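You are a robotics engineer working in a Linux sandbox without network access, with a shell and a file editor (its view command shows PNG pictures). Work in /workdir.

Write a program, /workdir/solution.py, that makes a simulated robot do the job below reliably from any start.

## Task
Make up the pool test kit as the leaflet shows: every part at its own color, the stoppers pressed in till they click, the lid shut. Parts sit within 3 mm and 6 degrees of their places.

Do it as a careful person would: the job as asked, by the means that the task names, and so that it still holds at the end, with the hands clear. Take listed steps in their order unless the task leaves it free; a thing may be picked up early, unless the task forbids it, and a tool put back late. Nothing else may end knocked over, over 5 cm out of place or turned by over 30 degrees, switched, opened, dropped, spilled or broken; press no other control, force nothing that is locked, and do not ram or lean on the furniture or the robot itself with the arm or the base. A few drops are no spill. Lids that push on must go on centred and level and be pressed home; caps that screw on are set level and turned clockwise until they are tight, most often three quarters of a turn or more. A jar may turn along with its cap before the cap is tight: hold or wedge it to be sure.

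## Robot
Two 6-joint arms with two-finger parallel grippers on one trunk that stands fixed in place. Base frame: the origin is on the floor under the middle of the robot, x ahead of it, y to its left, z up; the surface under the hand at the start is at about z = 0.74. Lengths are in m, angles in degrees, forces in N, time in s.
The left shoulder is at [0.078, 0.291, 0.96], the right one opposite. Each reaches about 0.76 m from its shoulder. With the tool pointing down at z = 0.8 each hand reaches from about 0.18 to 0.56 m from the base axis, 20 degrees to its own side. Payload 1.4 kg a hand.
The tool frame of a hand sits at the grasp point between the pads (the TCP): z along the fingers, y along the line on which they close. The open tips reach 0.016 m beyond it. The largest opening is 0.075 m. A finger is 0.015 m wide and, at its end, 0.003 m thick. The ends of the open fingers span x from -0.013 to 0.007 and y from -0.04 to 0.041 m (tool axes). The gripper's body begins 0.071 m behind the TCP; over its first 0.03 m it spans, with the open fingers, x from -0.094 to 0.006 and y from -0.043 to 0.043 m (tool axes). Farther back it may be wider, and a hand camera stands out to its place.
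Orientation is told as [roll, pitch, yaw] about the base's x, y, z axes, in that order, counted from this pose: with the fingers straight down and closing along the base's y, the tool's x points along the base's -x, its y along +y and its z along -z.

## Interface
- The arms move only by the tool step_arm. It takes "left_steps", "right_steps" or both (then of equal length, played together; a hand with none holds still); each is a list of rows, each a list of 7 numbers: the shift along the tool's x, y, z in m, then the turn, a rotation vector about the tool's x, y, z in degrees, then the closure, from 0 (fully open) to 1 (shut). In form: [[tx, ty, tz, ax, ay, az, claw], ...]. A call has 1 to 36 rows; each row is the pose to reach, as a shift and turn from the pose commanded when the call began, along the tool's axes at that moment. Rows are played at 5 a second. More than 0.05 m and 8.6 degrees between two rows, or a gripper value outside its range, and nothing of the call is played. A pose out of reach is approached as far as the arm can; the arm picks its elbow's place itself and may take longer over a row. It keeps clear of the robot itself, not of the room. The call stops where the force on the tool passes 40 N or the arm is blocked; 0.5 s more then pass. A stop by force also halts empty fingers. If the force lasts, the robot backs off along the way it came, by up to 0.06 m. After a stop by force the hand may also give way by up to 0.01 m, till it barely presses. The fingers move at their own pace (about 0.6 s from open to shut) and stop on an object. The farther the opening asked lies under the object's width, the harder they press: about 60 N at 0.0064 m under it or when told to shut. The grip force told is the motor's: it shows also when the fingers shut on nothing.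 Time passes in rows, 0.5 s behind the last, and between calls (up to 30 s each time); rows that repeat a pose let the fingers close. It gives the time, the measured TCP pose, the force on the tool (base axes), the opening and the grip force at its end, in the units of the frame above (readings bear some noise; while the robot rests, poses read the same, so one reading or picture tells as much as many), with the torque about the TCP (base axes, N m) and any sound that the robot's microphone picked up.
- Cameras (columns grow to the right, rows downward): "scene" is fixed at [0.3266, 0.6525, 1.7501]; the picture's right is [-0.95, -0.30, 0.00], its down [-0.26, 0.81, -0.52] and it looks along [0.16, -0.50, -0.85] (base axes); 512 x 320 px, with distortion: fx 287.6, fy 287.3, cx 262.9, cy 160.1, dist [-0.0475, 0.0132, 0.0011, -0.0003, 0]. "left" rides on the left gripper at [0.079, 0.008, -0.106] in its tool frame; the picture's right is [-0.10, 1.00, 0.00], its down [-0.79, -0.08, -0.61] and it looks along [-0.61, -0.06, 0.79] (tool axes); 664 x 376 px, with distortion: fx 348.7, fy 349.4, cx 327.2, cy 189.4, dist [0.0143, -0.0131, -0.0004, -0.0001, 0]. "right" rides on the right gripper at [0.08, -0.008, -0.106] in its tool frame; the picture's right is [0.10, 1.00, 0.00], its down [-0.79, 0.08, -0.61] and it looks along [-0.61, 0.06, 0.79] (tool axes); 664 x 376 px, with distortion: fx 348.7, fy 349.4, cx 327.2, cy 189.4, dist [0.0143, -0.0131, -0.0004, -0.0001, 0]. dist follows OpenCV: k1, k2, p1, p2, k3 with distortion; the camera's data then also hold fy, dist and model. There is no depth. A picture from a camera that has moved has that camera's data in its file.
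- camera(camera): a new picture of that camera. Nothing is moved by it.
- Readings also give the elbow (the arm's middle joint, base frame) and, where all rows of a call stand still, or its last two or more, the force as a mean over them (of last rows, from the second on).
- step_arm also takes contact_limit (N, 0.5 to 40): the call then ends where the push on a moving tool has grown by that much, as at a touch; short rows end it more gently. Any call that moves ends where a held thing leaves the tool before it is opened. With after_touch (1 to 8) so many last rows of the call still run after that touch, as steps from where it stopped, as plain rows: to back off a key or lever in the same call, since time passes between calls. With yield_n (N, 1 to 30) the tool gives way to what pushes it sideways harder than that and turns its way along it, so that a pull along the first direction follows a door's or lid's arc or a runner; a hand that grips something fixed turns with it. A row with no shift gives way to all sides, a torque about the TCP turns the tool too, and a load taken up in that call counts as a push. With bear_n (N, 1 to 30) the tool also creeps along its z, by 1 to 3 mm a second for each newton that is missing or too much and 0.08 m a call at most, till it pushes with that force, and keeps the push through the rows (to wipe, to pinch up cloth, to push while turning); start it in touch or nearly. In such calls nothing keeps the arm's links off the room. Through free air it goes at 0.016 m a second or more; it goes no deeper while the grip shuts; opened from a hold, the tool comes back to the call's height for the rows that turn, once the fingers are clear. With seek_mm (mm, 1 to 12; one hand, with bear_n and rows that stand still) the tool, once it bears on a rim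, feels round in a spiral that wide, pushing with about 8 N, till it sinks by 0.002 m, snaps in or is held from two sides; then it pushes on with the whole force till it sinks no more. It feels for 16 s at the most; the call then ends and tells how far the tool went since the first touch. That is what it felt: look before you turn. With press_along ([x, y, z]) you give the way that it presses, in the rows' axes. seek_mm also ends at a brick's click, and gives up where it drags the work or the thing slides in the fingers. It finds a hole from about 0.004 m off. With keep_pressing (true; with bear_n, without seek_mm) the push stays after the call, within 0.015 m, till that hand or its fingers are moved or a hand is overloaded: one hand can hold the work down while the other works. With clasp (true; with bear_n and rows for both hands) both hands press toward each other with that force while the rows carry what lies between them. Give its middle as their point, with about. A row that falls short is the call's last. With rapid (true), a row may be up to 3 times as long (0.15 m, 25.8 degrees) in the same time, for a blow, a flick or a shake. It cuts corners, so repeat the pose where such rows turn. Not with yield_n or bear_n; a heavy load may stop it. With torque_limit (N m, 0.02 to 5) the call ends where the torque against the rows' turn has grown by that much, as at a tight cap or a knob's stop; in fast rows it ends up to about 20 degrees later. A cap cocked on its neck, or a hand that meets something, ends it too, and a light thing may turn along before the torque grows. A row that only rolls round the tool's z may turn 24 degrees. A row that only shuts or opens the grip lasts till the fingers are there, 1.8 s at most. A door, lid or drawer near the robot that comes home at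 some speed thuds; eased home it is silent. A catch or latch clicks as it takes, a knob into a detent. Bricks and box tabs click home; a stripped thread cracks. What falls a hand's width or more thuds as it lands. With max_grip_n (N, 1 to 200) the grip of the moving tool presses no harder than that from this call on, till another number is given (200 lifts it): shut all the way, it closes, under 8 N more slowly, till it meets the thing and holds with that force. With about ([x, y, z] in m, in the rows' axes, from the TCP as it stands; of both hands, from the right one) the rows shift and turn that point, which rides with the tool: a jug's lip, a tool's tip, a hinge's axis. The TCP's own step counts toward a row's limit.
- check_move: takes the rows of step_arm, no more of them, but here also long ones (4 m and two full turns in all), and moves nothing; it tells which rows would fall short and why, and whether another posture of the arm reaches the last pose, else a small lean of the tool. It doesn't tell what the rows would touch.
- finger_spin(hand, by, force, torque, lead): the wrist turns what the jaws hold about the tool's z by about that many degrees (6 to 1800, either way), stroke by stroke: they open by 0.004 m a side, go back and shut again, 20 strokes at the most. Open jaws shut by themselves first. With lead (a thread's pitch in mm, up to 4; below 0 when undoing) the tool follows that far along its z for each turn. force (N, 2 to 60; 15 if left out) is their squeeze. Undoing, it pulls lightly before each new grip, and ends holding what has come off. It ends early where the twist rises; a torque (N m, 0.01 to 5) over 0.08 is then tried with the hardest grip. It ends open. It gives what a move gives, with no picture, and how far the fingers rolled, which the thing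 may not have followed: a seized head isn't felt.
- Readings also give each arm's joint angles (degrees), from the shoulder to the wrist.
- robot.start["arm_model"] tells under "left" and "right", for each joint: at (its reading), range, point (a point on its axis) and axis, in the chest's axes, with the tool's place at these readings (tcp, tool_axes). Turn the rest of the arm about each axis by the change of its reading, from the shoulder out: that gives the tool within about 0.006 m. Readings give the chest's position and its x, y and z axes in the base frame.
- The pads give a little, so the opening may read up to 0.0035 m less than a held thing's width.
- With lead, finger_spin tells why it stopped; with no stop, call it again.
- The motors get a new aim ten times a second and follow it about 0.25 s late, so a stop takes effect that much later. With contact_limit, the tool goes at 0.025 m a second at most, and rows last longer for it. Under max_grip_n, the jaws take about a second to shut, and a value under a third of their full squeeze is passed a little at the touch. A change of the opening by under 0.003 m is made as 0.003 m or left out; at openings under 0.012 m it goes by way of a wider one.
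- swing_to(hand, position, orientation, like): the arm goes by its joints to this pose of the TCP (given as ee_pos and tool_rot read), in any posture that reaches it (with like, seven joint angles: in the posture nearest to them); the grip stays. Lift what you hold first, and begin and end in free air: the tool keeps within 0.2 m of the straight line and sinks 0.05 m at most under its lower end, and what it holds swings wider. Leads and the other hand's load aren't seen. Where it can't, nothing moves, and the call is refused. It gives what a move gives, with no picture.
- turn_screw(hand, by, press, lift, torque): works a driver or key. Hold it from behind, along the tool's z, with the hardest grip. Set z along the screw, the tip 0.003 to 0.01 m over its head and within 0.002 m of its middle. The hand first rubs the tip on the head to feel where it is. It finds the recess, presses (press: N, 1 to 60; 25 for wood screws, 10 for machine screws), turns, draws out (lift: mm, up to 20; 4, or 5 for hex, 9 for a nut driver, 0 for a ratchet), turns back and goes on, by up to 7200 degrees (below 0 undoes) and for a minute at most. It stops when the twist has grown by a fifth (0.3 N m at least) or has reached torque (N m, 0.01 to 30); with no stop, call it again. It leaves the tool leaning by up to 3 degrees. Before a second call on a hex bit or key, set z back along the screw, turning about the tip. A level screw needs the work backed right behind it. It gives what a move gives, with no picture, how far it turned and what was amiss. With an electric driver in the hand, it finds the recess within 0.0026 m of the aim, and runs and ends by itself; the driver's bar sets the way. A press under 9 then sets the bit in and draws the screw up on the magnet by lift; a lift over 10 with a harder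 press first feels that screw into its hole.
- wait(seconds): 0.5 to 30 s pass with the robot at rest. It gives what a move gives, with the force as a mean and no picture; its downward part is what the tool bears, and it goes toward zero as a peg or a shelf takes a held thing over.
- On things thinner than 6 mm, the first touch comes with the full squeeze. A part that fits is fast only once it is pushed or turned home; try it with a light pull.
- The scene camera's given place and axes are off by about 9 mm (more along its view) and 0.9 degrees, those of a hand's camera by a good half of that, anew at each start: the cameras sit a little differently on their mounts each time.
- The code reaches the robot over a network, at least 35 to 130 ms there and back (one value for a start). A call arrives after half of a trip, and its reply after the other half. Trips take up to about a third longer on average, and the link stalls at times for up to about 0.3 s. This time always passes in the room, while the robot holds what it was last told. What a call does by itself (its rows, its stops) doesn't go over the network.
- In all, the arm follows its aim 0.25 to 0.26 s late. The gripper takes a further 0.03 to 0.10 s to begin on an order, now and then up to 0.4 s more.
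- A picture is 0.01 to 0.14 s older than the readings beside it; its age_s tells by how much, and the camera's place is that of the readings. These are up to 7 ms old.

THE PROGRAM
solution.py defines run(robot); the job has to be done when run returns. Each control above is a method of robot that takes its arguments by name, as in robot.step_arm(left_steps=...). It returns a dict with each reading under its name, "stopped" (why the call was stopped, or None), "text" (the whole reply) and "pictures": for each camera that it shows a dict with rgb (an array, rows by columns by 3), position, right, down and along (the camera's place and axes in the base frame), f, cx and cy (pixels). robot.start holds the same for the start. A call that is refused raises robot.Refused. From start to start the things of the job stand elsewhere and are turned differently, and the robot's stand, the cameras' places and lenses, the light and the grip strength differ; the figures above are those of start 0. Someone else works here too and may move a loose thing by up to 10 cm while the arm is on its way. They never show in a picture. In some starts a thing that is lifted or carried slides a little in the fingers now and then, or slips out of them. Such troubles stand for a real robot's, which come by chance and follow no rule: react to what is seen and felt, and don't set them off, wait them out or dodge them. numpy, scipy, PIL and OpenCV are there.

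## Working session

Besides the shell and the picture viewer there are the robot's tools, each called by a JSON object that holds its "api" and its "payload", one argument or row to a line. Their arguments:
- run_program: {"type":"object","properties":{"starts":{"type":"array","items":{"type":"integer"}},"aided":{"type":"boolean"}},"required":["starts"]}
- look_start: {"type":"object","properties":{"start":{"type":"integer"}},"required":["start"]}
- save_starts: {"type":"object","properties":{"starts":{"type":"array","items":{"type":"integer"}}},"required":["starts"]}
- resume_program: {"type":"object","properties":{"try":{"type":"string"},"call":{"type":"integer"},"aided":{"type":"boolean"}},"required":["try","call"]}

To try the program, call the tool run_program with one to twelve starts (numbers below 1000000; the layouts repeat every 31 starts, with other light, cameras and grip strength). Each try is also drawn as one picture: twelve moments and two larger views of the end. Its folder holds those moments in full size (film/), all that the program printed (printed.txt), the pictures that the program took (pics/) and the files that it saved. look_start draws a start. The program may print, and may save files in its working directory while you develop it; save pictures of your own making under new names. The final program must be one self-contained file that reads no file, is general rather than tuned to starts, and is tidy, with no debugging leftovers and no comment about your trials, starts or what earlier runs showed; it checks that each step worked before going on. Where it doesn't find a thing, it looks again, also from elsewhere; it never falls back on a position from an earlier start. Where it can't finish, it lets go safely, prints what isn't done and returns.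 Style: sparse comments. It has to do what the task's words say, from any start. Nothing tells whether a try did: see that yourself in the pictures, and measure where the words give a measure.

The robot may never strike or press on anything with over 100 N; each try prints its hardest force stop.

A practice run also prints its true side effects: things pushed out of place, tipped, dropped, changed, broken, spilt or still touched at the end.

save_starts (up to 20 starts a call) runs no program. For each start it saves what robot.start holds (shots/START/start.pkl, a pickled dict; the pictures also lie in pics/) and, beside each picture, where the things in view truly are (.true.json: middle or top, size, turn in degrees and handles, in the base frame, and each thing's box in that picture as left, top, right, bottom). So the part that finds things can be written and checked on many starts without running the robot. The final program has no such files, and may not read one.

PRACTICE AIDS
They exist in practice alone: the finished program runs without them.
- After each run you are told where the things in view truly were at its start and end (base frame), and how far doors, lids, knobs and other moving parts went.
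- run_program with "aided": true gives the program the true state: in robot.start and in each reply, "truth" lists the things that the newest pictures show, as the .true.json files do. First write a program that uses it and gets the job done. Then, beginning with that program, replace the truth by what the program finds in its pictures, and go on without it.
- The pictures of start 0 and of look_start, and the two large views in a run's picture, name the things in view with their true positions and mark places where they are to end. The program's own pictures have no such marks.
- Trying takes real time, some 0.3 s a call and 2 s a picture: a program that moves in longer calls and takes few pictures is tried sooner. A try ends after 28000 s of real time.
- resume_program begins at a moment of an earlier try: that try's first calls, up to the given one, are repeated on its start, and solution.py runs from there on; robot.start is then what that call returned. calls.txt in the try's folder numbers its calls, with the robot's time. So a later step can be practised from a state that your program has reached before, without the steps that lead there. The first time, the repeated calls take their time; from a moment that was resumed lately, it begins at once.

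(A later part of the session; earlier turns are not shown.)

```bash
cd /workdir && cat src/a_base.py
```

```text
"""Makes up the pool test kit in the leaflet's order and shuts its lid.

Both arms first calibrate themselves on the case's colour rings. Each part is then found
with the hand cameras, measured in the fingers, felt into its place and checked there.
Lengths are in metres unless marked mm; the world frame is level, with the table at TABLE.
"""
import contextlib
import copy
import functools
import itertools

import cv2
import numpy as np
from scipy.optimize import least_squares
from scipy.spatial.transform import Rotation

MM = 0.001
TABLE = 0.74
UP = np.array([0.0, 0.0, 1.0])
rad = np.radians


class Trouble(Exception):
    """A step did not work out and may be tried again."""


class Stuck(Exception):
    """The job cannot go on."""


# ---------------------------------------------------------------- poses

def pose(rotation=np.eye(3), position=(0, 0, 0)):
    matrix = np.zeros(np.broadcast_shapes(np.shape(rotation)[:-2], np.shape(position)[:-1]) + (4, 4))
    matrix[..., :3, :3], matrix[..., :3, 3], matrix[..., 3, 3] = rotation, position, 1
    return matrix


def turn(vector):
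    return cv2.Rodrigues(np.array(vector, float))[0]


def step(six):
    return pose(turn(six[3:]), six[:3])


def six_of(matrix):
    return np.r_[matrix[:3, 3], Rotation.from_matrix(matrix[:3, :3]).as_rotvec()]


def shift(x=0.0, y=0.0, z=0.0):
    return pose(position=(x, y, z))


def standing(x, y, yaw=0.0, z=TABLE):
    return pose(turn([0, 0, yaw]), (x, y, z))


def inv(matrix):
    return np.linalg.inv(matrix)


def apply(matrix, points):
    return points @ np.swapaxes(matrix[..., :3, :3], -1, -2) + (
        matrix[:3, 3] if matrix.ndim == 2 else matrix[..., None, :3, 3])


def unit(vectors):
    return vectors / (np.linalg.norm(vectors, axis=-1, keepdims=True) + 1e-12)


def yaw_of(matrix):
    return np.arctan2(matrix[1, 0], matrix[0, 0])


def lean_of(matrix):
    return np.arccos(np.clip(matrix[2, 2], -1, 1))


def covariance(spread):
    """A spread is a covariance of shift and turn, or just its six sigmas."""
    return np.diag(np.square(spread)) if np.ndim(spread) == 1 else spread


def spread_at(spread, frame):
    """The covariance, in the axes of `frame`, of a thing that rides with the origin, which has this spread."""
    moves = np.array([six_of(inv(frame) @ step(d) @ frame) for d in np.eye(6) * 1e-5]) * 1e5
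    return moves.T @ covariance(spread) @ moves


def sigmas(shifts_mm, turns_deg):
    return np.r_[np.broadcast_to(shifts_mm, 3) * MM, rad(np.broadcast_to(turns_deg, 3))]


def tool_axes(yaw, tilt, roll=0.0):
    """Fingers pointing down, then tilted forward, with the camera behind them."""
    angles = np.stack(np.broadcast_arrays(yaw, np.negative(tilt), roll), -1)
    return Rotation.from_euler('ZYX', angles).as_matrix() * [-1, 1, -1]


# ---------------------------------------------------------------- solids

FAR = 0.03


def solid(frame, low, high, rounded=False):
    """A box between two corners in `frame`, or the upright cylinder within it."""
    low, high = np.array(low, float), np.array(high, float)
    half = (high - low) / 2
    return frame @ shift(*(low + high) / 2), half, min(half[:2]) if rounded else 0.0


def clearance(points, radii, solids):
    """The least gap (FAR at most) between each set of spheres and the solids."""
    flat = points.reshape(-1, 3).astype(np.float32)
    radii = np.broadcast_to(radii, points.shape[:-1]).ravel()
    gaps = np.full(len(flat), FAR)
    columns, reach = np.ascontiguousarray(flat.T), FAR + radii.max(initial=0)
    for frame, half, rounding in solids:
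        extent = abs(frame[:3, :3]) @ half + reach
        near = np.flatnonzero(abs(columns[2] - frame[2, 3]) < extent[2])
        for axis in (1, 0):
            near = near[abs(columns[axis, near] - frame[axis, 3]) < extent[axis]]
        if len(near):
            x, y, z = (abs((flat[near] - frame[:3, 3]) @ frame[:3, :3]) - half + [rounding, rounding, 0]).T
            side = np.hypot(np.maximum(x, 0), np.maximum(y, 0)) + np.minimum(np.maximum(x, y), 0) - rounding
            distance = np.hypot(np.maximum(side, 0), np.maximum(z, 0)) + np.minimum(np.maximum(side, z), 0)
            gaps[near] = np.minimum(gaps[near], distance - radii[near])
    return gaps.reshape(points.shape[:-1]).min(-1)


def unhidden(eyes, points, solids):
    """Which points no solid hides from the eyes."""
    shown = np.ones(np.broadcast_shapes(eyes.shape, points.shape)[:-1], bool)
    for frame, half, rounding in solids:
        start = (eyes - frame[:3, 3]) @ frame[:3, :3]
        way = (points - eyes) @ frame[:3, :3] + 1e-9
        bound = np.sign(way) * (half - [0.1 * rounding, 0.1 * rounding, 0])
        enter, leave = ((-bound - start) / way).max(-1), ((bound - start) / way).min(-1)
        shown &= (enter > leave) | (leave < 0) | (enter > 0.99)
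    return shown


# ---------------------------------------------------------------- arm kinematics

UPPER_ARM, FOREARM, FOREARM_RISE, WRIST, HAND, HAND_OFFSET = 0.264, 0.245, 0.06, 0.074, 0.1663, 0.044
JOINT_LOW = rad([-140, -88, -88, -88, -88, -118])
JOINT_HIGH = rad([140, 118, 85, 88, 88, 118])


def shoulder(side):
    return np.array([0.06, 0.3 * side, 0.96])


def forward(side, joints):
    """Tool poses, and the places of the shoulder, elbow and the two wrist joints."""
    q = np.asarray(joints)[..., None]
    s, c = np.sin(q[..., 0, :]), np.cos(q[..., 0, :])
    out, across = np.concatenate([c, s, 0 * c], -1), np.concatenate([-s, c, 0 * c], -1)
    a2 = q[..., 1, :]
    a3 = a2 + q[..., 2, :]
    a4 = a3 + q[..., 3, :]

    def ahead(angle):
        return np.cos(angle) * out - np.sin(angle) * UP

    def above(angle):
        return np.sin(angle) * out + np.cos(angle) * UP

    root = shoulder(side) + 0.02 * out
    elbow = root + UPPER_ARM * above(a2)
    bend = elbow + FOREARM * ahead(a3) + FOREARM_RISE * above(a3)
    wrist = bend + WRIST * ahead(a4)
    s5, c5, s6, c6 = np.sin(q[..., 4, :]), np.cos(q[..., 4, :]), np.sin(q[..., 5, :]), np.cos(q[..., 5, :])
    z = c5 * ahead(a4) + s5 * across
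    level = c5 * across - s5 * ahead(a4)
    x, y = s6 * level - c6 * above(a4), c6 * level + s6 * above(a4)
    tool = np.zeros(q.shape[:-2] + (4, 4))
    tool[..., :3, :] = np.stack([x, y, z, wrist + HAND * z + HAND_OFFSET * x], -1)
    tool[..., 3, 3] = 1
    return tool, np.stack([root, elbow, bend, wrist], -2)


def inverse(side, tool):
    """Joint angles for tool poses; NaN where there are none."""
    x, y, z = tool[..., :3, 0], tool[..., :3, 1], tool[..., :3, 2]
    w = tool[..., :3, 3] - HAND * z - HAND_OFFSET * x - shoulder(side)
    q1 = np.arctan2(w[..., 1], w[..., 0])
    s, c = np.sin(q1), np.cos(q1)
    pitch = np.arctan2(-z[..., 2], z[..., 0] * c + z[..., 1] * s)
    q5 = np.arcsin(np.clip(z[..., 1] * c - z[..., 0] * s, -1, 1))
    r = np.hypot(w[..., 0], w[..., 1]) - 0.02 - WRIST * np.cos(pitch)
    v = w[..., 2] + WRIST * np.sin(pitch)
    span = np.hypot(r, v)
    cosine = (UPPER_ARM ** 2 + span ** 2 - FOREARM ** 2 - FOREARM_RISE ** 2) / (2 * UPPER_ARM * span)
    q2 = np.arctan2(r, v) - np.arccos(np.where(abs(cosine) < 0.995, cosine, np.nan))
    a3 = np.arctan2(UPPER_ARM * np.cos(q2) - v, r - UPPER_ARM * np.sin(q2)) + np.arctan2(FOREARM_RISE, FOREARM)
    above = np.stack([np.sin(pitch) * c, np.sin(pitch) * s, np.cos(pitch)], -1)
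    q6 = np.arctan2((y * above).sum(-1), -(x * above).sum(-1))
    return np.stack([q1, q2, a3 - q2, pitch - a3, q5, q6], -1)


def joint_margin(joints):
    return np.nan_to_num(np.minimum(joints - JOINT_LOW, JOINT_HIGH - joints), nan=-1.0).min(-1)


def gravity_torques(side, joints):
    tool, places = forward(side, joints)
    root, elbow, bend, wrist = np.moveaxis(places, -2, 0)
    centres = [(1.47, (root + elbow) / 2), (0.98, (elbow + bend) / 2), (0.47, wrist),
               (1.0, wrist + 0.06 * tool[..., :3, 2])]
    across = np.cross(UP, unit(root - shoulder(side)))
    axes = [across, across, across, np.cross(unit(wrist - bend), across)]
    torques = np.zeros(np.shape(joints))
    for k, (axis, place) in enumerate(zip(axes, (root, elbow, bend, wrist))):
        moment = sum(mass * (centre - place) for mass, centre in centres[k:])
        torques[..., k + 1] = (np.cross(moment, -9.81 * UP) * axis).sum(-1)
    return torques


# ---------------------------------------------------------------- the hand's shape

# Cuts through a finger, in mm: height along the tool's z, far edge in x, thickness.
FINGER = np.array([[15.5, -6, 2.5], [0, -19, 5], [-11, -27, 7], [-30, -40, 15], [-48, -56, 23],
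                   [-55, -94, 24], [-62, -94, 24]]) * MM
FINGER_FRONT = 5.5 * MM
WIDEST = 0.075


def finger_cut(z):
    return np.interp(-z, -FINGER[:, 0], FINGER[:, 1]), np.interp(-z, -FINGER[:, 0], FINGER[:, 2])


def hand_pieces(gap):
    """The fingers and their rails as convex point sets in the tool frame."""
    pieces = []
    for sign in (1, -1):
        cuts = [[(x, sign * (gap / 2 + y), z) for x in (far, FINGER_FRONT) for y in (0, thick)]
                for z, far, thick in FINGER]
        pieces += [np.array(a + b) for a, b in zip(cuts[:-2], cuts[1:])]
    half = max(0.05, gap / 2 + 0.025)
    return pieces + [np.array(list(itertools.product((-0.094, 0.007), (-half, half), (-0.061, -0.085))))]


@functools.lru_cache(64)
def hand_spheres(gap):
    """The whole hand as rows of x, y, z and radius in the tool frame."""
    spheres = []
    for z in np.array([15, 9, 2, -6, -14, -23, -33, -44, -55]) * MM:
        far, thick = finger_cut(z)
        radius = thick / 2
        count = int((FINGER_FRONT - far) / max(1.4 * radius, 0.005)) + 1
        for x in np.linspace(far + radius, FINGER_FRONT - radius, count):
            spheres += [(x, sign * (gap / 2 + radius), z, radius) for sign in (1, -1)]
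    half = max(0.046, gap / 2 + 0.025) - 0.012
    spheres += [(x, y, -0.073, 0.013) for x in np.linspace(-0.083, -0.005, 5) for y in np.linspace(-half, half, 6)]
    spheres += [(-HAND_OFFSET, 0, z, 0.031) for z in (-0.1, -0.125, -0.15)]
    spheres += [(x, 0, -0.113, 0.007) for x in np.linspace(0, 0.065, 6)]
    return np.array(spheres + [(-0.084, 0, -0.095, 0.018), (0.086, 0, -0.114, 0.02)])
```

```bash
cd /workdir && cat src/f_arm.py
```

```text
# ---------------------------------------------------------------- the arms

# The error model's terms and how large they may be: the stand's height and lean and the joints' sag,
# shared by both arms; then for each arm its joints' zeros, its camera's mount and its own mount.
SAG = rad([0.03, 0.08, 0.37, 1.15])
SHARED_SPREAD = np.r_[0.01, rad([1, 1, 0.03, 0.1, 0.15, 0.3])]
ARM_SPREAD = np.r_[[rad(2)] * 6, [0.006] * 3, [rad(0.6)] * 3, [0.001] * 3, [rad(0.1)] * 3]
JOINT_PLAY = rad([0.12, 0.04, 0.04, 0.05, 0.08, 0.08])
# How far each joint stays behind its command: always, and for each N m that gravity puts on it.
FRICTION, LOAD_FRICTION = rad([0.14, 0.07, 0.19, 0.14, 0.2, 0.18]), rad([0, 0.03, 0, 0.075, 0, 0])
STIFFNESS = np.array([80, 80, 80, 15, 15, 15])
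CHANCE_MISS = sigmas(3, 0.6)


def in_steps(poses, stride, swing=rad(4)):
    """Short steps along the straight lines through the poses, with a rest at the end."""
    steps = []
    for start, end in zip(poses, poses[1:]):
        change = six_of(inv(start) @ end)
        count = int(max(np.linalg.norm(change[:3]) / stride, np.linalg.norm(change[3:]) / swing)) + 1
        steps += [start @ step(change * (k + 1) / count) for k in range(count)]
    return steps + steps[-1:]


class Arm:
    def __init__(self, robot, name):
        self.robot, self.name = robot, name
        self.side = 1 if name == 'left' else -1
        self.read(robot.start)
        data = robot.start['pictures'][name]
        axes = Rotation.from_matrix(np.c_[data['right'], data['down'], data['along']]).as_matrix()
        self.given_lens = inv(forward(self.side, self.joints)[0]) @ pose(axes, data['position'])
        self.set_errors(np.zeros(len(SHARED_SPREAD)), np.zeros(len(ARM_SPREAD)))
        self.claw, self.aim = 1 - self.gap / WIDEST, self.reading()
        self.balance = np.ones(3, np.float32)
        self.load, self.weight, self.way_out, self.sounds = np.zeros((0, 4)), 0.0, [], ''
        self.shunned, self.case_seen = [], None

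    def set_errors(self, shared, own):
        chest, mount = shift(z=0.96), shift(*shoulder(self.side))
        self.base = chest @ step([0, 0, *shared[:3], 0]) @ inv(chest) @ mount @ step(own[12:]) @ inv(mount)
        self.sag = np.r_[0, SAG + shared[3:], 0]
        self.zeros = own[:6]
        self.lens = self.given_lens @ step(own[6:12])

    def read(self, reply):
        def value(key):
            return np.array(reply[f'{self.name}_{key}'], float)
        a = value('joint angles')
        told = rad([-self.side * a[0], a[1], a[3] - 90, a[4], self.side * (a[5] - 90), -self.side * a[6]])
        roll, pitch, yaw = rad(value('tool_rot'))
        solved = inverse(self.side, pose(tool_axes(yaw, -pitch, roll), value('ee_pos')))
        self.joints = (told + solved) / 2 if np.all(abs(solved - told) < rad(0.5)) else told
        self.gap, self.grip, self.force = float(value('finger_gap')), float(value('grip_force')), value('contact_force')
        self.reply = reply

    def true_joints(self, joints):
        return joints + self.zeros + self.sag * gravity_torques(self.side, joints)

    def tool(self, joints=None):
        """Where the tool truly is at these readings."""
        return self.base @ forward(self.side, self.true_joints(self.joints if joints is None else joints))[0]

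    def joints_for(self, tool):
        joints = inverse(self.side, inv(self.base) @ tool) - self.zeros
        return joints - self.sag * gravity_torques(self.side, joints)

    def reading(self):
        return forward(self.side, self.joints)[0]

    def spheres(self):
        """The hand and what it holds."""
        return np.r_[hand_spheres(round(max(self.gap, (1 - self.claw) * WIDEST), 3)), self.load]

    def send(self, aims, **options):
        """Commands these poses, which are told as the readings are, one a row."""
        aims = in_steps([self.aim, *aims], 0.048, rad(8.3))[:-1]
        for first in range(0, len(aims), 36):
            rows = [six_of(inv(self.aim) @ aim) for aim in aims[first:first + 36]]
            rows = [[*map(float, row[:3]), *map(float, np.degrees(row[3:])), float(self.claw)] for row in rows]
            try:
                self.read(self.robot.step_arm(**{f'{self.name}_steps': rows}, **options))
            except self.robot.Refused as reason:
                self.aim = self.reading()
                raise Trouble(f'a move was refused: {reason}') from None
            self.sounds += str(self.reply.get('heard') or '')
            self.aim = aims[first + len(rows) - 1]
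            short = any('out of reach' in key for key in self.reply)
            if self.reply['stopped'] or short and np.linalg.norm((self.aim - self.reading())[:3, 3]) > 0.006:
                self.aim = self.reading()
                self.shunned.append(self.tool())
                raise Trouble(f'the {self.name} arm was stopped: {self.reply["stopped"] or "out of reach"}')

    def play(self, path, touching=False, **options):
        """Runs through joint readings, aiming ahead of them by what friction and the load will take."""
        path, leads = np.array(path), [0]
        bands = FRICTION + LOAD_FRICTION * abs(gravity_torques(self.side, path))
        for change, band in zip(np.diff([self.joints, *path], axis=0), bands):
            leads.append(np.clip(leads[-1] + 5 * change, -band, band))
        tools = forward(self.side, path)[0]
        levers = (forward(self.side, path[:, None] + 1e-5 * np.eye(6))[0][..., 2, 3] - tools[:, 2, 3:]) / 1e-5
        self.send(forward(self.side, path + leads[1:] + self.weight * levers / STIFFNESS)[0], **options)
        if len(path) > 3 and not touching:
            self.aim = self.aim @ step(0.25 * np.clip(six_of(inv(tools[-1]) @ self.reading()), -CHANCE_MISS, CHANCE_MISS))

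    def between(self, start, end, stride=0.04, swing=rad(7)):
        """Readings from start to end, the last steps shorter."""
        tools = forward(self.side, np.linspace(start, end, 9))[0]
        steps = [six_of(inv(a) @ b) for a, b in zip(tools, tools[1:])]
        count = 8 * max(max(np.linalg.norm(s[:3]) / stride, np.linalg.norm(s[3:]) / swing) for s in steps)
        if count <= 1:
            return [end]
        weights = np.r_[0.5, np.ones(int(np.ceil(count - 1))), 0.5]
        return list(start + (np.cumsum(weights) / weights.sum())[:, None] * (end - start))

    def follow(self, waypoints, **options):
        path, last = [], self.joints
        for joints in waypoints:
            path += self.between(last, joints) + [joints]
            last = joints
        if path:
            self.play(path, **options)

    def glide(self, tools, stride=0.015, **options):
        """Goes through true tool poses in straight lines."""
        joints = self.joints_for(np.array(in_steps([self.tool(), *tools], stride)))
        if not np.isfinite(joints).all():
            raise Trouble(f'out of the {self.name} arm\'s reach')
        self.play(joints, **options)

    def miss(self, tool, point=np.zeros(3)):
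        """How far this point of the tool is from where it should be."""
        return apply(tool, point) - apply(self.tool(), point)

    def settle(self, tool, tolerance, point=np.zeros(3), tries=3):
        """Corrects for what was left of the last move."""
        extra = np.zeros(3)
        for _ in range(tries):
            if np.linalg.norm(self.miss(tool, point) * [1, 1, 0.5]) > tolerance:
                self.glide([shift(*extra) @ tool])
                extra += 0.6 * self.miss(tool, point)

    def ease(self):
        """Ends a push by aiming at where the tool is."""
        self.send(in_steps([self.aim, self.reading()], 0.015))

    def set_gap(self, gap, **options):
        self.claw = float(np.clip(1 - gap / WIDEST, 0, 1))
        self.send([self.aim] * 2, **options)

    def look(self):
        self.read(self.robot.wait(seconds=0.7))
        return Picture(self.robot.camera(camera=self.name)['pictures'][self.name], self)


def fit_fingers(pictures):
    """The tool's pose as its own camera sees it, with the information on it."""
    blend = copy.copy(pictures[0])
    blend.rgb = np.percentile([p.rgb for p in pictures], 75, axis=0).astype(np.uint8)
    outline = Outline()
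    for sign in (1, -1):
        corners = [(FINGER_FRONT, sign * (blend.gap / 2 + thick), z) for z, thick in FINGER_SIDE]
        for start, end in zip(corners, corners[1:]):
            outline.line(start, end, (0, sign, 0), (0.7, 0.7, 0.7), 0.001)
        outline.add((FINGER_FRONT, sign * (blend.gap / 2 + 0.001), FINGER_TIP), (0, 1, 0), UP, (0.7, 0.7, 0.7))
    fit = Fit(blend, blend.tool, ARM_SPREAD[6:12], lambda _: outline.array(), known_step,
              np.zeros_like(blend.hand), (30, 15, 7, 3, 2, 1.5))
    return inv(blend.camera) @ fit.pose, fit


FINGER_SIDE = np.array([[14, 2.6], [0, 5.0], [-11, 7.0], [-44, 21.0]]) * MM
FINGER_TIP = 0.016


def calibrate(arms, sightings, case, fingers):
    """Fits the arms' errors and the case's pose to (picture, camera in the case, information) sightings."""
    spread = np.r_[0.1, 0.1, 1, SHARED_SPREAD, ARM_SPREAD, ARM_SPREAD]
    edge = 3 + len(SHARED_SPREAD)

    def use(x):
        for arm, own in zip(arms, x[edge:].reshape(2, -1)):
            arm.set_errors(x[3:edge], own)
        return standing(case[0, 3] + x[0], case[1, 3] + x[1], yaw_of(case) + x[2])

    whiten = []
    for picture, camera, information in sightings:
        seen = play_covariance(picture, case) + inv(information)
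        whiten.append(inv(np.linalg.cholesky(seen)))

    def misses(x):
        frame, rows = use(x), [x / spread]
        for arm in arms:
            mine = [k for k, sighting in enumerate(sightings) if sighting[0].arm is arm]
            if mine:
                cameras = arm.tool(np.array([sightings[k][0].joints for k in mine])) @ arm.lens
                rows += [whiten[k] @ six_of(inv(frame) @ camera @ inv(sightings[k][1]))
                         for k, camera in zip(mine, cameras)]
            if arm in fingers:
                rows.append(six_of(arm.lens @ fingers[arm])[:3] / 0.0005)
        return np.concatenate(rows)

    result = least_squares(misses, np.zeros(len(spread)), x_scale=spread, loss='soft_l1', f_scale=2.5, max_nfev=25)
    return use(result.x), result


def play_covariance(picture, frame):
    """How the joints' play makes a thing at `frame` seem to move, in the thing's own axes."""
    arm = picture.arm
    tools = arm.tool(picture.joints + np.r_[np.zeros((1, 6)), np.diag(JOINT_PLAY)])
    moves = np.array([six_of(inv(frame) @ tool @ inv(tools[0]) @ frame) for tool in tools[1:]])
    return moves.T @ moves + np.diag(np.r_[[0.0004] * 3, [rad(0.03)] * 3] ** 2)
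```

```bash
cd /workdir && cat src/h_plan.py src/i_job.py
```

```text
# ---------------------------------------------------------------- choosing grips

PAD = np.array([-0.002, 0.0, 0.006])
TILTS = np.arange(-50, 71, 5)
CARRY = THINGS_TOP + 0.005


class Grip:
    """A way to hold a part: the tool's pose in the part's frame."""

    def __init__(self, tool, width, cost=0.0):
        self.tool, self.width, self.cost = tool, width, cost


def grips_for(part, holds):
    grips = []
    for (yaw, point, width, cost), tilt in itertools.product(holds, TILTS):
        tool = pose(tool_axes(rad(yaw), rad(tilt)), point) @ shift(*-PAD)
        spheres = hand_spheres(width + 0.012)
        if clearance(apply(tool, spheres[:, :3]), spheres[:, 3], part.solids(np.eye(4))) > 0.002 * (width > 0) - 0.001:
            grips.append(Grip(tool, width, cost + max(0, 15 - tilt) / 15 + max(0, tilt - 30) / 20))
    return grips


def laden_ways(tools, bottom, depth):
    """Ways to leave with the part, as costs and world shifts: straight up, or also back."""
    rise = max(TABLE + CARRY - bottom, depth + 0.025, 0.04)
    free = max(depth + 0.01, 0.35 * rise)
    ways = [(0.0, [(0, 0), (0, 0.25 * rise), (0, 0.6 * rise), (0, rise)]),
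            (0.5, [(0, 0), (0, free), (0.015, 0.6 * free + 0.4 * rise), (0.04, rise)])]
    if not depth:
        ways += [(1.5, [(0, 0), (0.03, 0.007), (0.07, 0.012), (0.1, rise)])]
    back = np.cross(UP, tools[:, :3, 1])
    return [(cost, np.stack([b * back + u * UP for b, u in way], 1)) for cost, way in ways]


def empty_ways(tools):
    """Ways for the open hand to leave, ending where its camera sees the part well."""
    out, back = -tools[:, :3, 2], np.cross(UP, tools[:, :3, 1])
    spheres = hand_spheres(0.04)
    lowest = (apply(tools, spheres[:, :3])[..., 2] - spheres[:, 3]).min(1) + 0.085 * out[:, 2]
    rise = np.maximum(TABLE + CARRY - lowest, 0)[:, None]
    end = 0.085 * out + rise * (UP + 0.5 * back)
    return [(0.0, np.stack([0 * out, 0.025 * out, 0.055 * out, end], 1)),
            (0.5, np.stack([0 * out, 0 * out + 0.025 * UP, end * (0.3 + 0.6 * UP), end], 1))]


class Reach:
    """An arm's way to a grip: the tool's pose, the fingers' opening, and the shifts that lead away from it."""

    def __init__(self, cost=np.inf, tool=None, opening=0.0, empty=None, laden=None):
        self.cost, self.tool, self.opening, self.empty, self.laden = cost, tool, opening, empty, laden
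        self.drop, self.lid_lowered = 0.0, False


def cheapest(arm, tools, ways, gaps, solids, wanted):
    """For each tool pose the cost, the shifts and the opening of its best way out."""
    costs, chosen, openings = np.full(len(tools), np.inf), np.zeros((len(tools), 4, 3)), np.zeros(len(tools))
    for extra, shifts in ways:
        joints = arm.joints_for(pose(position=shifts) @ tools[:, None])
        effort = extra + 0.2 * strain(joints).max(1)
        for gap, penalty in gaps:
            keep = np.flatnonzero(effort + penalty < costs)
            if len(keep):
                room = room_for(arm, joints[keep], hand_spheres(round(gap, 3)), solids).min(1)
                cost = effort[keep] + penalty + np.where(room > 0.0005, 4 * np.maximum(0, 1 - room / wanted) ** 2, np.inf)
                better = keep[cost < costs[keep]]
                costs[keep] = np.minimum(cost, costs[keep])
                chosen[better], openings[better] = shifts[better], gap
    return costs, chosen, openings


def reaches(arm, part, frame, grips, solids, socket=(), depth=0.0, taking=True, skew=0.0):
    """The best Reach for each grip on the part at `frame`, where it is sunk `depth` deep in the `socket` solids.

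    With a skew the hand comes at an angle, and the shutting fingers turn the part on the table.
    """
    spins = np.array([standing(0, 0, a, 0) for a in (np.arange(0, 2 * np.pi, rad(10)) if part.round else [0])])
    owner = np.repeat(np.arange(len(grips)), len(spins))
    in_part = np.array([grip.tool for grip in grips])[owner]
    tools = frame @ np.tile(spins, (len(grips), 1, 1)) @ in_part
    tools[:, :3, :3] = turn(skew * UP) @ tools[:, :3, :3]
    widths = np.array([grip.width for grip in grips])[owner]
    joints = arm.joints_for(tools)
    costs = 0.6 * strain(joints) + 0.3 * abs(joints[:, 5])
    for failed in arm.shunned:
        apart = tools - failed
        costs += 1.5 * (np.linalg.norm(apart[:, :3, 3], axis=1) < 0.05) * (np.linalg.norm(apart[:, :3, :3], axis=(1, 2)) < 0.6)
    usable = np.flatnonzero(np.isfinite(costs) & (abs(tools[:, 2, 1]) < 0.25) & (tools[:, 2, 2] < -0.2))
    best, body = [Reach() for _ in grips], part.spheres()
    around = [*solids, *socket, table_solid()]
    wanted = 0.012 if taking else 0.006
    for width in set(widths[usable]):
        mine = usable[widths[usable] == width]
        mine = mine[room_for(arm, joints[mine], hand_spheres(round(width + 0.006, 3)), around) > 0.0005]
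        if not len(mine):
            continue
        gaps = [(width + 0.024, 0), (width + 0.012, 1)] if taking else [(width + 0.01, 0), (width + 0.006, 0.5)]
        coming, empty, openings = cheapest(arm, tools[mine], empty_ways(tools[mine]), [(0.074, 0)] if skew else gaps,
                                           around + part.solids(frame) * bool(skew), wanted)
        centres = apply(tools[mine] @ inv(in_part[mine]), body[:, :3])[:, None]
        ways = [(np.where(clearance(centres + shifts[:, int(not skew):, None], body[:, 3], solids).min(1) > 0.001,
                          cost, np.inf), shifts)
                for cost, shifts in laden_ways(tools[mine], (centres[..., 2] - body[:, 3]).min(), depth)]
        going, laden, _ = cheapest(arm, tools[mine], ways, [(width, 0)], around, wanted)
        for k, cost, *rest in zip(mine, costs[mine] + coming + going, openings, empty, laden):
            if cost < best[owner[k]].cost:
                best[owner[k]] = Reach(cost, tools[k], *rest)
    return best


def costs_of(options):
    return np.array([option.cost for option in options])


def better_of(first, second, extra, **marks):
    """Grip by grip the cheaper Reach, where those of `second` cost `extra` more and carry the marks."""
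    for reach in second:
        vars(reach).update(marks, cost=reach.cost + extra)
    return [min(pair, key=lambda reach: reach.cost) for pair in zip(first, second)]


def tab_tool(case, angle, tilt):
    """The tool's pose for pinching the lid's tab across its width, so that the tab can swivel in the fingers."""
    return pose(tool_axes(yaw_of(case), tilt), apply(lid_frame(case, angle), TAB_PINCH)) @ shift(z=-0.009)


def lid_path(arm, case, angles, solids):
    """Tool poses that lead the lid through as many of these angles as the arm can, and their cost."""
    tilts, totals, tools = rad(np.arange(10, 71, 5)), [], []
    for angle in angles:
        tools.append(tab_tool(case, angle, tilts))
        away = [shift(z=z) @ tools[-1] if totals else tools[-1] @ shift(z=-z) for z in (0, 0.03, 0.07)]
        joints = arm.joints_for(np.array(away[:2] if angle > rad(25) and totals else away))
        room = room_for(arm, np.nan_to_num(joints), hand_spheres(0.066), solids + lid_solids(case, angle)[:-1])
        cost = np.where(room > 0.001, strain(joints) + np.maximum(0, 1 - room / 0.012), np.inf).max(0)
        cost = cost + abs(tilts - rad(45))
        if totals:
            before = np.pad(totals[-1], 1, constant_values=np.inf)
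            cost = cost + np.min([before[:-2] + 0.3, before[1:-1], before[2:] + 0.3], 0)
        if not np.isfinite(cost.min()):
            break
        totals.append(cost)
    path, near = [], np.ones(len(tilts), bool)
    for total, choices in reversed(list(zip(totals, tools))):
        k = np.where(near, total, np.inf).argmin()
        path.insert(0, choices[k])
        near = abs(np.arange(len(tilts)) - k) <= 1
    return path, totals[-1].min() / len(totals) if totals else np.inf


# ---------------------------------------------------------------- finding the parts

SEARCH_ORDER = ('yellow', 'orange', 'red', 'purple', 'blue', 'green', 'pink', 'black', 'brown', 'rack', 'block',
                'tube', 'white', 'teal stopper', 'yellow stopper', 'red stopper')
SURE, LIKELY = 0.68, 0.5


class Scene(Bench):
    """Where the parts are."""

    def __init__(self, robot):
        super().__init__(robot)
        self.parts = make_parts()
        self.rack = Rack(self.parts)

    def things(self, *without):
        return [piece for part in (*self.parts.values(), self.rack)
                if part.pose is not None and not part.lost and part not in without for piece in part.solids(part.pose)]

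    def base_of(self, part):
        return part.host.pose if part.host else self.case

    def seat_of(self, part):
        return self.base_of(part) @ part.seat

    def set_case(self, frame):
        self.case = standing(*frame[:2, 3], yaw_of(frame))
        for part in self.parts.values():
            if part.placed:
                part.pose = self.seat_of(part)

    def note(self, thing, frame):
        thing.pose, thing.lost = frame, False
        if thing is self.rack:
            for part, place in self.rack.members.items():
                self.note(part, frame @ place)
        if frame[1, 3] > self.case[1, 3] - 0.12:
            self.free_depth = max(self.free_depth, apply(inv(self.case), frame[:3, 3])[0] + 0.055)

    def searcher(self, pictures, middle=None, radius=1.0):
        low, high = np.array([0.12, -0.66]), np.array([0.88, 0.66])
        if middle is not None:
            low, high = np.maximum(low, middle[:2] - radius), np.minimum(high, middle[:2] + radius)
        return Search(pictures, low, high, self.screens() + [case_box(self.case)])

    def opaque(self, *without):
        return self.screens() + [case_box(self.case)] + self.things(self.parts['block'], self.parts['tube'], *without)

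    def candidates(self, search, thing, lying=False):
        own = [thing, *self.rack.members] if thing is self.rack else [thing]
        taken, search.screens = self.things(*own) + [case_box(self.case)], self.opaque(*own)
        found = search.find(thing, taken)
        if lying and thing is not self.rack:
            found += [(share - 0.05, frame) for share, frame in search.find(thing, taken, True)]
        doubtful = [self.leaflet_space()]
        found = [(share + thing.faint - 0.1 * (clearance(frame[None, :3, 3], 0.01, doubtful) < 0), frame) for share, frame in found]
        return sorted(found, key=lambda result: -result[0])

    def look_around(self, middle, radius, most):
        grid = np.linspace(-radius, radius, 7)
        points = np.array([(middle[0] + x, middle[1] + y, TABLE + 0.035) for x in grid for y in grid])
        return self.survey(points[clearance(points[:, None], 0.0, [case_box(self.case)]) > 0], sharp=0.28, most=most)

    def pin_down(self, thing, found, lying=False):
        """Takes the best candidate if it is beyond doubt, or else the one that a closer look bears out."""
        debug(' candidates', thing.name, [f'{s:.2f} {f[0,3]:.3f},{f[1,3]:.3f} {lean_of(f):.0f}' for s, f in found[:3]])
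        if found and found[0][0] > SURE and all(
                share < found[0][0] - 0.12 or np.linalg.norm(frame[:3, 3] - found[0][1][:3, 3]) < 0.03
                for share, frame in found[1:]):
            self.note(thing, found[0][1])
            return
        closer = []
        for share, frame in found[:3]:
            if share > max(0.25, found[0][0] - 0.25) and not any(share > SURE for share, _ in closer):
                middle = apply(frame, thing.height / 2 * UP)
                pictures = self.look_around(middle, 0.02, 3)
                if pictures:
                    closer += self.candidates(self.searcher(pictures, middle, 0.11), thing, lying)[:1]
        debug(' closer', [f'{s:.2f} {f[0,3]:.3f},{f[1,3]:.3f} {lean_of(f):.0f}' for s, f in closer])
        share, frame = max(closer + found[:1], key=lambda result: result[0], default=(0, None))
        if share > LIKELY:
            self.note(thing, frame)

    def find_parts(self):
        self.survey(SURVEYED, self.pictures)
        search = self.searcher(self.pictures[:])
        things = [self.parts.get(name, self.rack) for name in SEARCH_ORDER]
        for thing in things:
            self.pin_down(thing, self.candidates(search, thing))
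        for thing in things:
            if thing.lost:
                self.find_again(thing)

    def find_again(self, part):
        """Looks near where the part was last, then ever farther."""
        thing = self.rack if part in self.rack.members else part
        thing.lost, thing.sunk, pictures = True, False, []
        for radius in (1.0, 1.0) if thing.pose is None else (0.12, 0.25, 1.0):
            if radius < 1:
                middle = apply(thing.pose, thing.height / 2 * UP)
                pictures += self.look_around(middle, radius, 6)
                search = self.searcher(pictures, middle, radius + 0.1)
            else:
                pictures += self.survey(SURVEYED)
                search = self.searcher(pictures)
            self.pin_down(thing, self.candidates(search, thing, True), True)
            if not thing.lost:
                part.sought = True
                return
        raise Stuck(f'the {thing.name} was not found')

    def free_spots(self, room, count):
        """Well spread places among the parts' first places that are clear and handy."""
        cells = np.array([(x, y, TABLE + 0.015) for x in np.arange(0.2, 0.6, 0.02) for y in np.arange(-0.5, 0.5, 0.02)])
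        inside = [cv2.pointPolygonTest(self.work_area, (float(x), float(y)), True) > room - 0.035 for x, y, _ in cells]
        reach = np.min([np.linalg.norm((cells - shoulder(arm.side))[:, :2], axis=1) for arm in self.arms], 0)
        shadow = solid(self.case, (-CASE_HALF[0], -CASE_HALF[1], 0), (0.5, CASE_HALF[1], RIM))
        clear = clearance(cells[:, None], room - 0.02, self.things() + [shadow]) > 0.02
        cells = cells[inside & clear & (reach > 0.2) & (reach < 0.46)]
        spots = list(cells[np.argsort(np.linalg.norm(cells - self.case[:3, 3], axis=1))[:1]])
        while 0 < len(spots) < min(count, len(cells)):
            spots.append(cells[np.argmax(np.min([np.linalg.norm(cells - spot, axis=1) for spot in spots], 0))])
        return [shift(x, y, TABLE) for x, y, _ in spots]

    def mark_work_area(self):
        corners = apply(self.case, np.array([(x, y, 0) for x in (-0.1, 0.1) for y in (-0.16, 0.16)]))
        places = [part.pose[:3, 3] for part in self.parts.values()]
        self.work_area = cv2.convexHull(np.float32(np.r_[corners, places][:, :2]))


# ---------------------------------------------------------------- planning

EASY, RELAY_COST, LID_COST = 6.0, 4.0, 5.0
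LID_ANGLES = rad(np.arange(110, -1, -5))
LOWERED_STEPS = 18


class Planner(Scene):
    def surroundings(self, arm, part, lid=LID_OPEN, other_joints=None):
        other = self.other(arm)
        return (self.things(part, part.host, self.rack) + ROBOT_SOLIDS + [self.leaflet_space()]
                + lid_solids(self.case, lid) + arm_solids(other, home(other) if other_joints is None else other_joints))

    def socket(self, part):
        return case_solids(self.case) + (part.host.solids(part.host.pose) if part.host else [])

    def table_reaches(self, arm, part, frame, grips, solids, skew=0.0):
        rack = self.rack.solids(self.rack.pose)
        if part.sunk:
            return reaches(arm, part, frame, grips, solids + rack, self.socket(part), part.depth)
        solids = solids + self.socket(part)
        if part in self.rack.members:
            return reaches(arm, part, frame, grips, solids, rack, self.rack.height)
        return reaches(arm, part, frame, grips, solids + rack, skew=skew)

    def pick_reaches(self, part, grips):
        """Each arm's Reach for each grip; where the open lid is in the way, the other arm holds it lowered."""
        def with_solids(arm, solids):
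            found = self.table_reaches(arm, part, part.pose, grips, solids)
            for skew in part.skews if costs_of(found).min() > 2 and lean_of(part.pose) < 0.3 and not part.sunk else ():
                found = better_of(found, self.table_reaches(arm, part, part.pose, grips, solids, rad(skew)),
                                  2 + abs(skew) / 12)
            return found

        found = [with_solids(arm, self.surroundings(arm, part)) for arm in self.arms]
        if min((costs_of(mine) + costs_of(grips)).min() for mine in found) > LID_COST:
            for k, arm in enumerate(self.arms):
                other = self.other(arm)
                path, _ = self.way_for_lid(other, LID_ANGLES[:LOWERED_STEPS])
                if len(path) > LOWERED_STEPS / 2:
                    solids = self.surroundings(arm, part, LID_ANGLES[len(path) - 1], other.joints_for(path[-1]))
                    found[k] = better_of(found[k], with_solids(arm, solids), LID_COST, lid_lowered=True)
        return found[0] + found[1]

    def seat_reaches(self, arm, part, grips, wanted):
        solids = self.surroundings(arm, part) + self.rack.solids(self.rack.pose)
        found = np.array([Reach() for _ in grips])
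        for drop, cost in part.drops:
            chosen = np.flatnonzero(wanted & (costs_of(found) > cost))
            if len(chosen):
                raised = reaches(arm, part, shift(z=drop) @ self.seat_of(part), [grips[k] for k in chosen], solids,
                                 self.socket(part), part.depth - drop, False)
                found[chosen] = better_of(found[chosen], raised, cost, drop=drop)
        return found

    def way_for_lid(self, arm, angles):
        other = self.other(arm)
        solids = self.things() + ROBOT_SOLIDS + wall_solids(self.case) + arm_solids(other, home(other)) + [table_solid()]
        return lid_path(arm, self.case, angles, solids)

    def first_hop(self, part, grips, entry):
        """Chooses among all arms and grips, which cost `entry` to get, and where to bring the part with it.

        Where no grip suits the seat, the part is first stood on the table and gripped anew.
        Gives the choice's index, the Reach for letting go, and whether that is at the seat.
        """
        def at_seat(wanted):
            return [reach for arm, mine in zip(self.arms, wanted.reshape(2, -1))
                    for reach in self.seat_reaches(arm, part, grips, mine)]

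        own, least = np.tile(costs_of(grips), 2), entry.min()
        stations = [at_seat(entry + own < least + EASY)]
        onward = costs_of(stations[0])[None]
        for lying in (False, True):
            if (entry + own + onward).min() > least + (30 if lying else EASY):
                if not lying:
                    stations = [at_seat(np.isfinite(own))]
                for spot in self.free_spots(max(part.half[0], lying * part.height / 2) + 0.035, 4 if lying else 7):
                    for stance in part.stances(30)[lying] if lying or part.stands else ():
                        stations.append([reach for arm in self.arms for reach in self.table_reaches(
                            arm, part, spot @ stance, grips, self.surroundings(arm, part))])
                costs = onward = np.array([costs_of(station) for station in stations])
                rest = np.r_[0, np.full(len(costs) - 1, np.inf)]
                for _ in range(4):
                    onward = costs + rest[:, None]
                    rest[1:] = RELAY_COST + (costs[1:] + own + onward.min(0)).min(1)
        totals = entry + own + onward
        station, choice = np.unravel_index(totals.argmin(), totals.shape)
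        debug(' plan', totals.min(), 'entry', entry[choice], 'own', own[choice], 'station', station, len(stations))
        if not np.isfinite(totals.min()):
            raise Stuck(f'no grip brings the {part.name} to its place')
        return choice, stations[station][choice], station == 0
```

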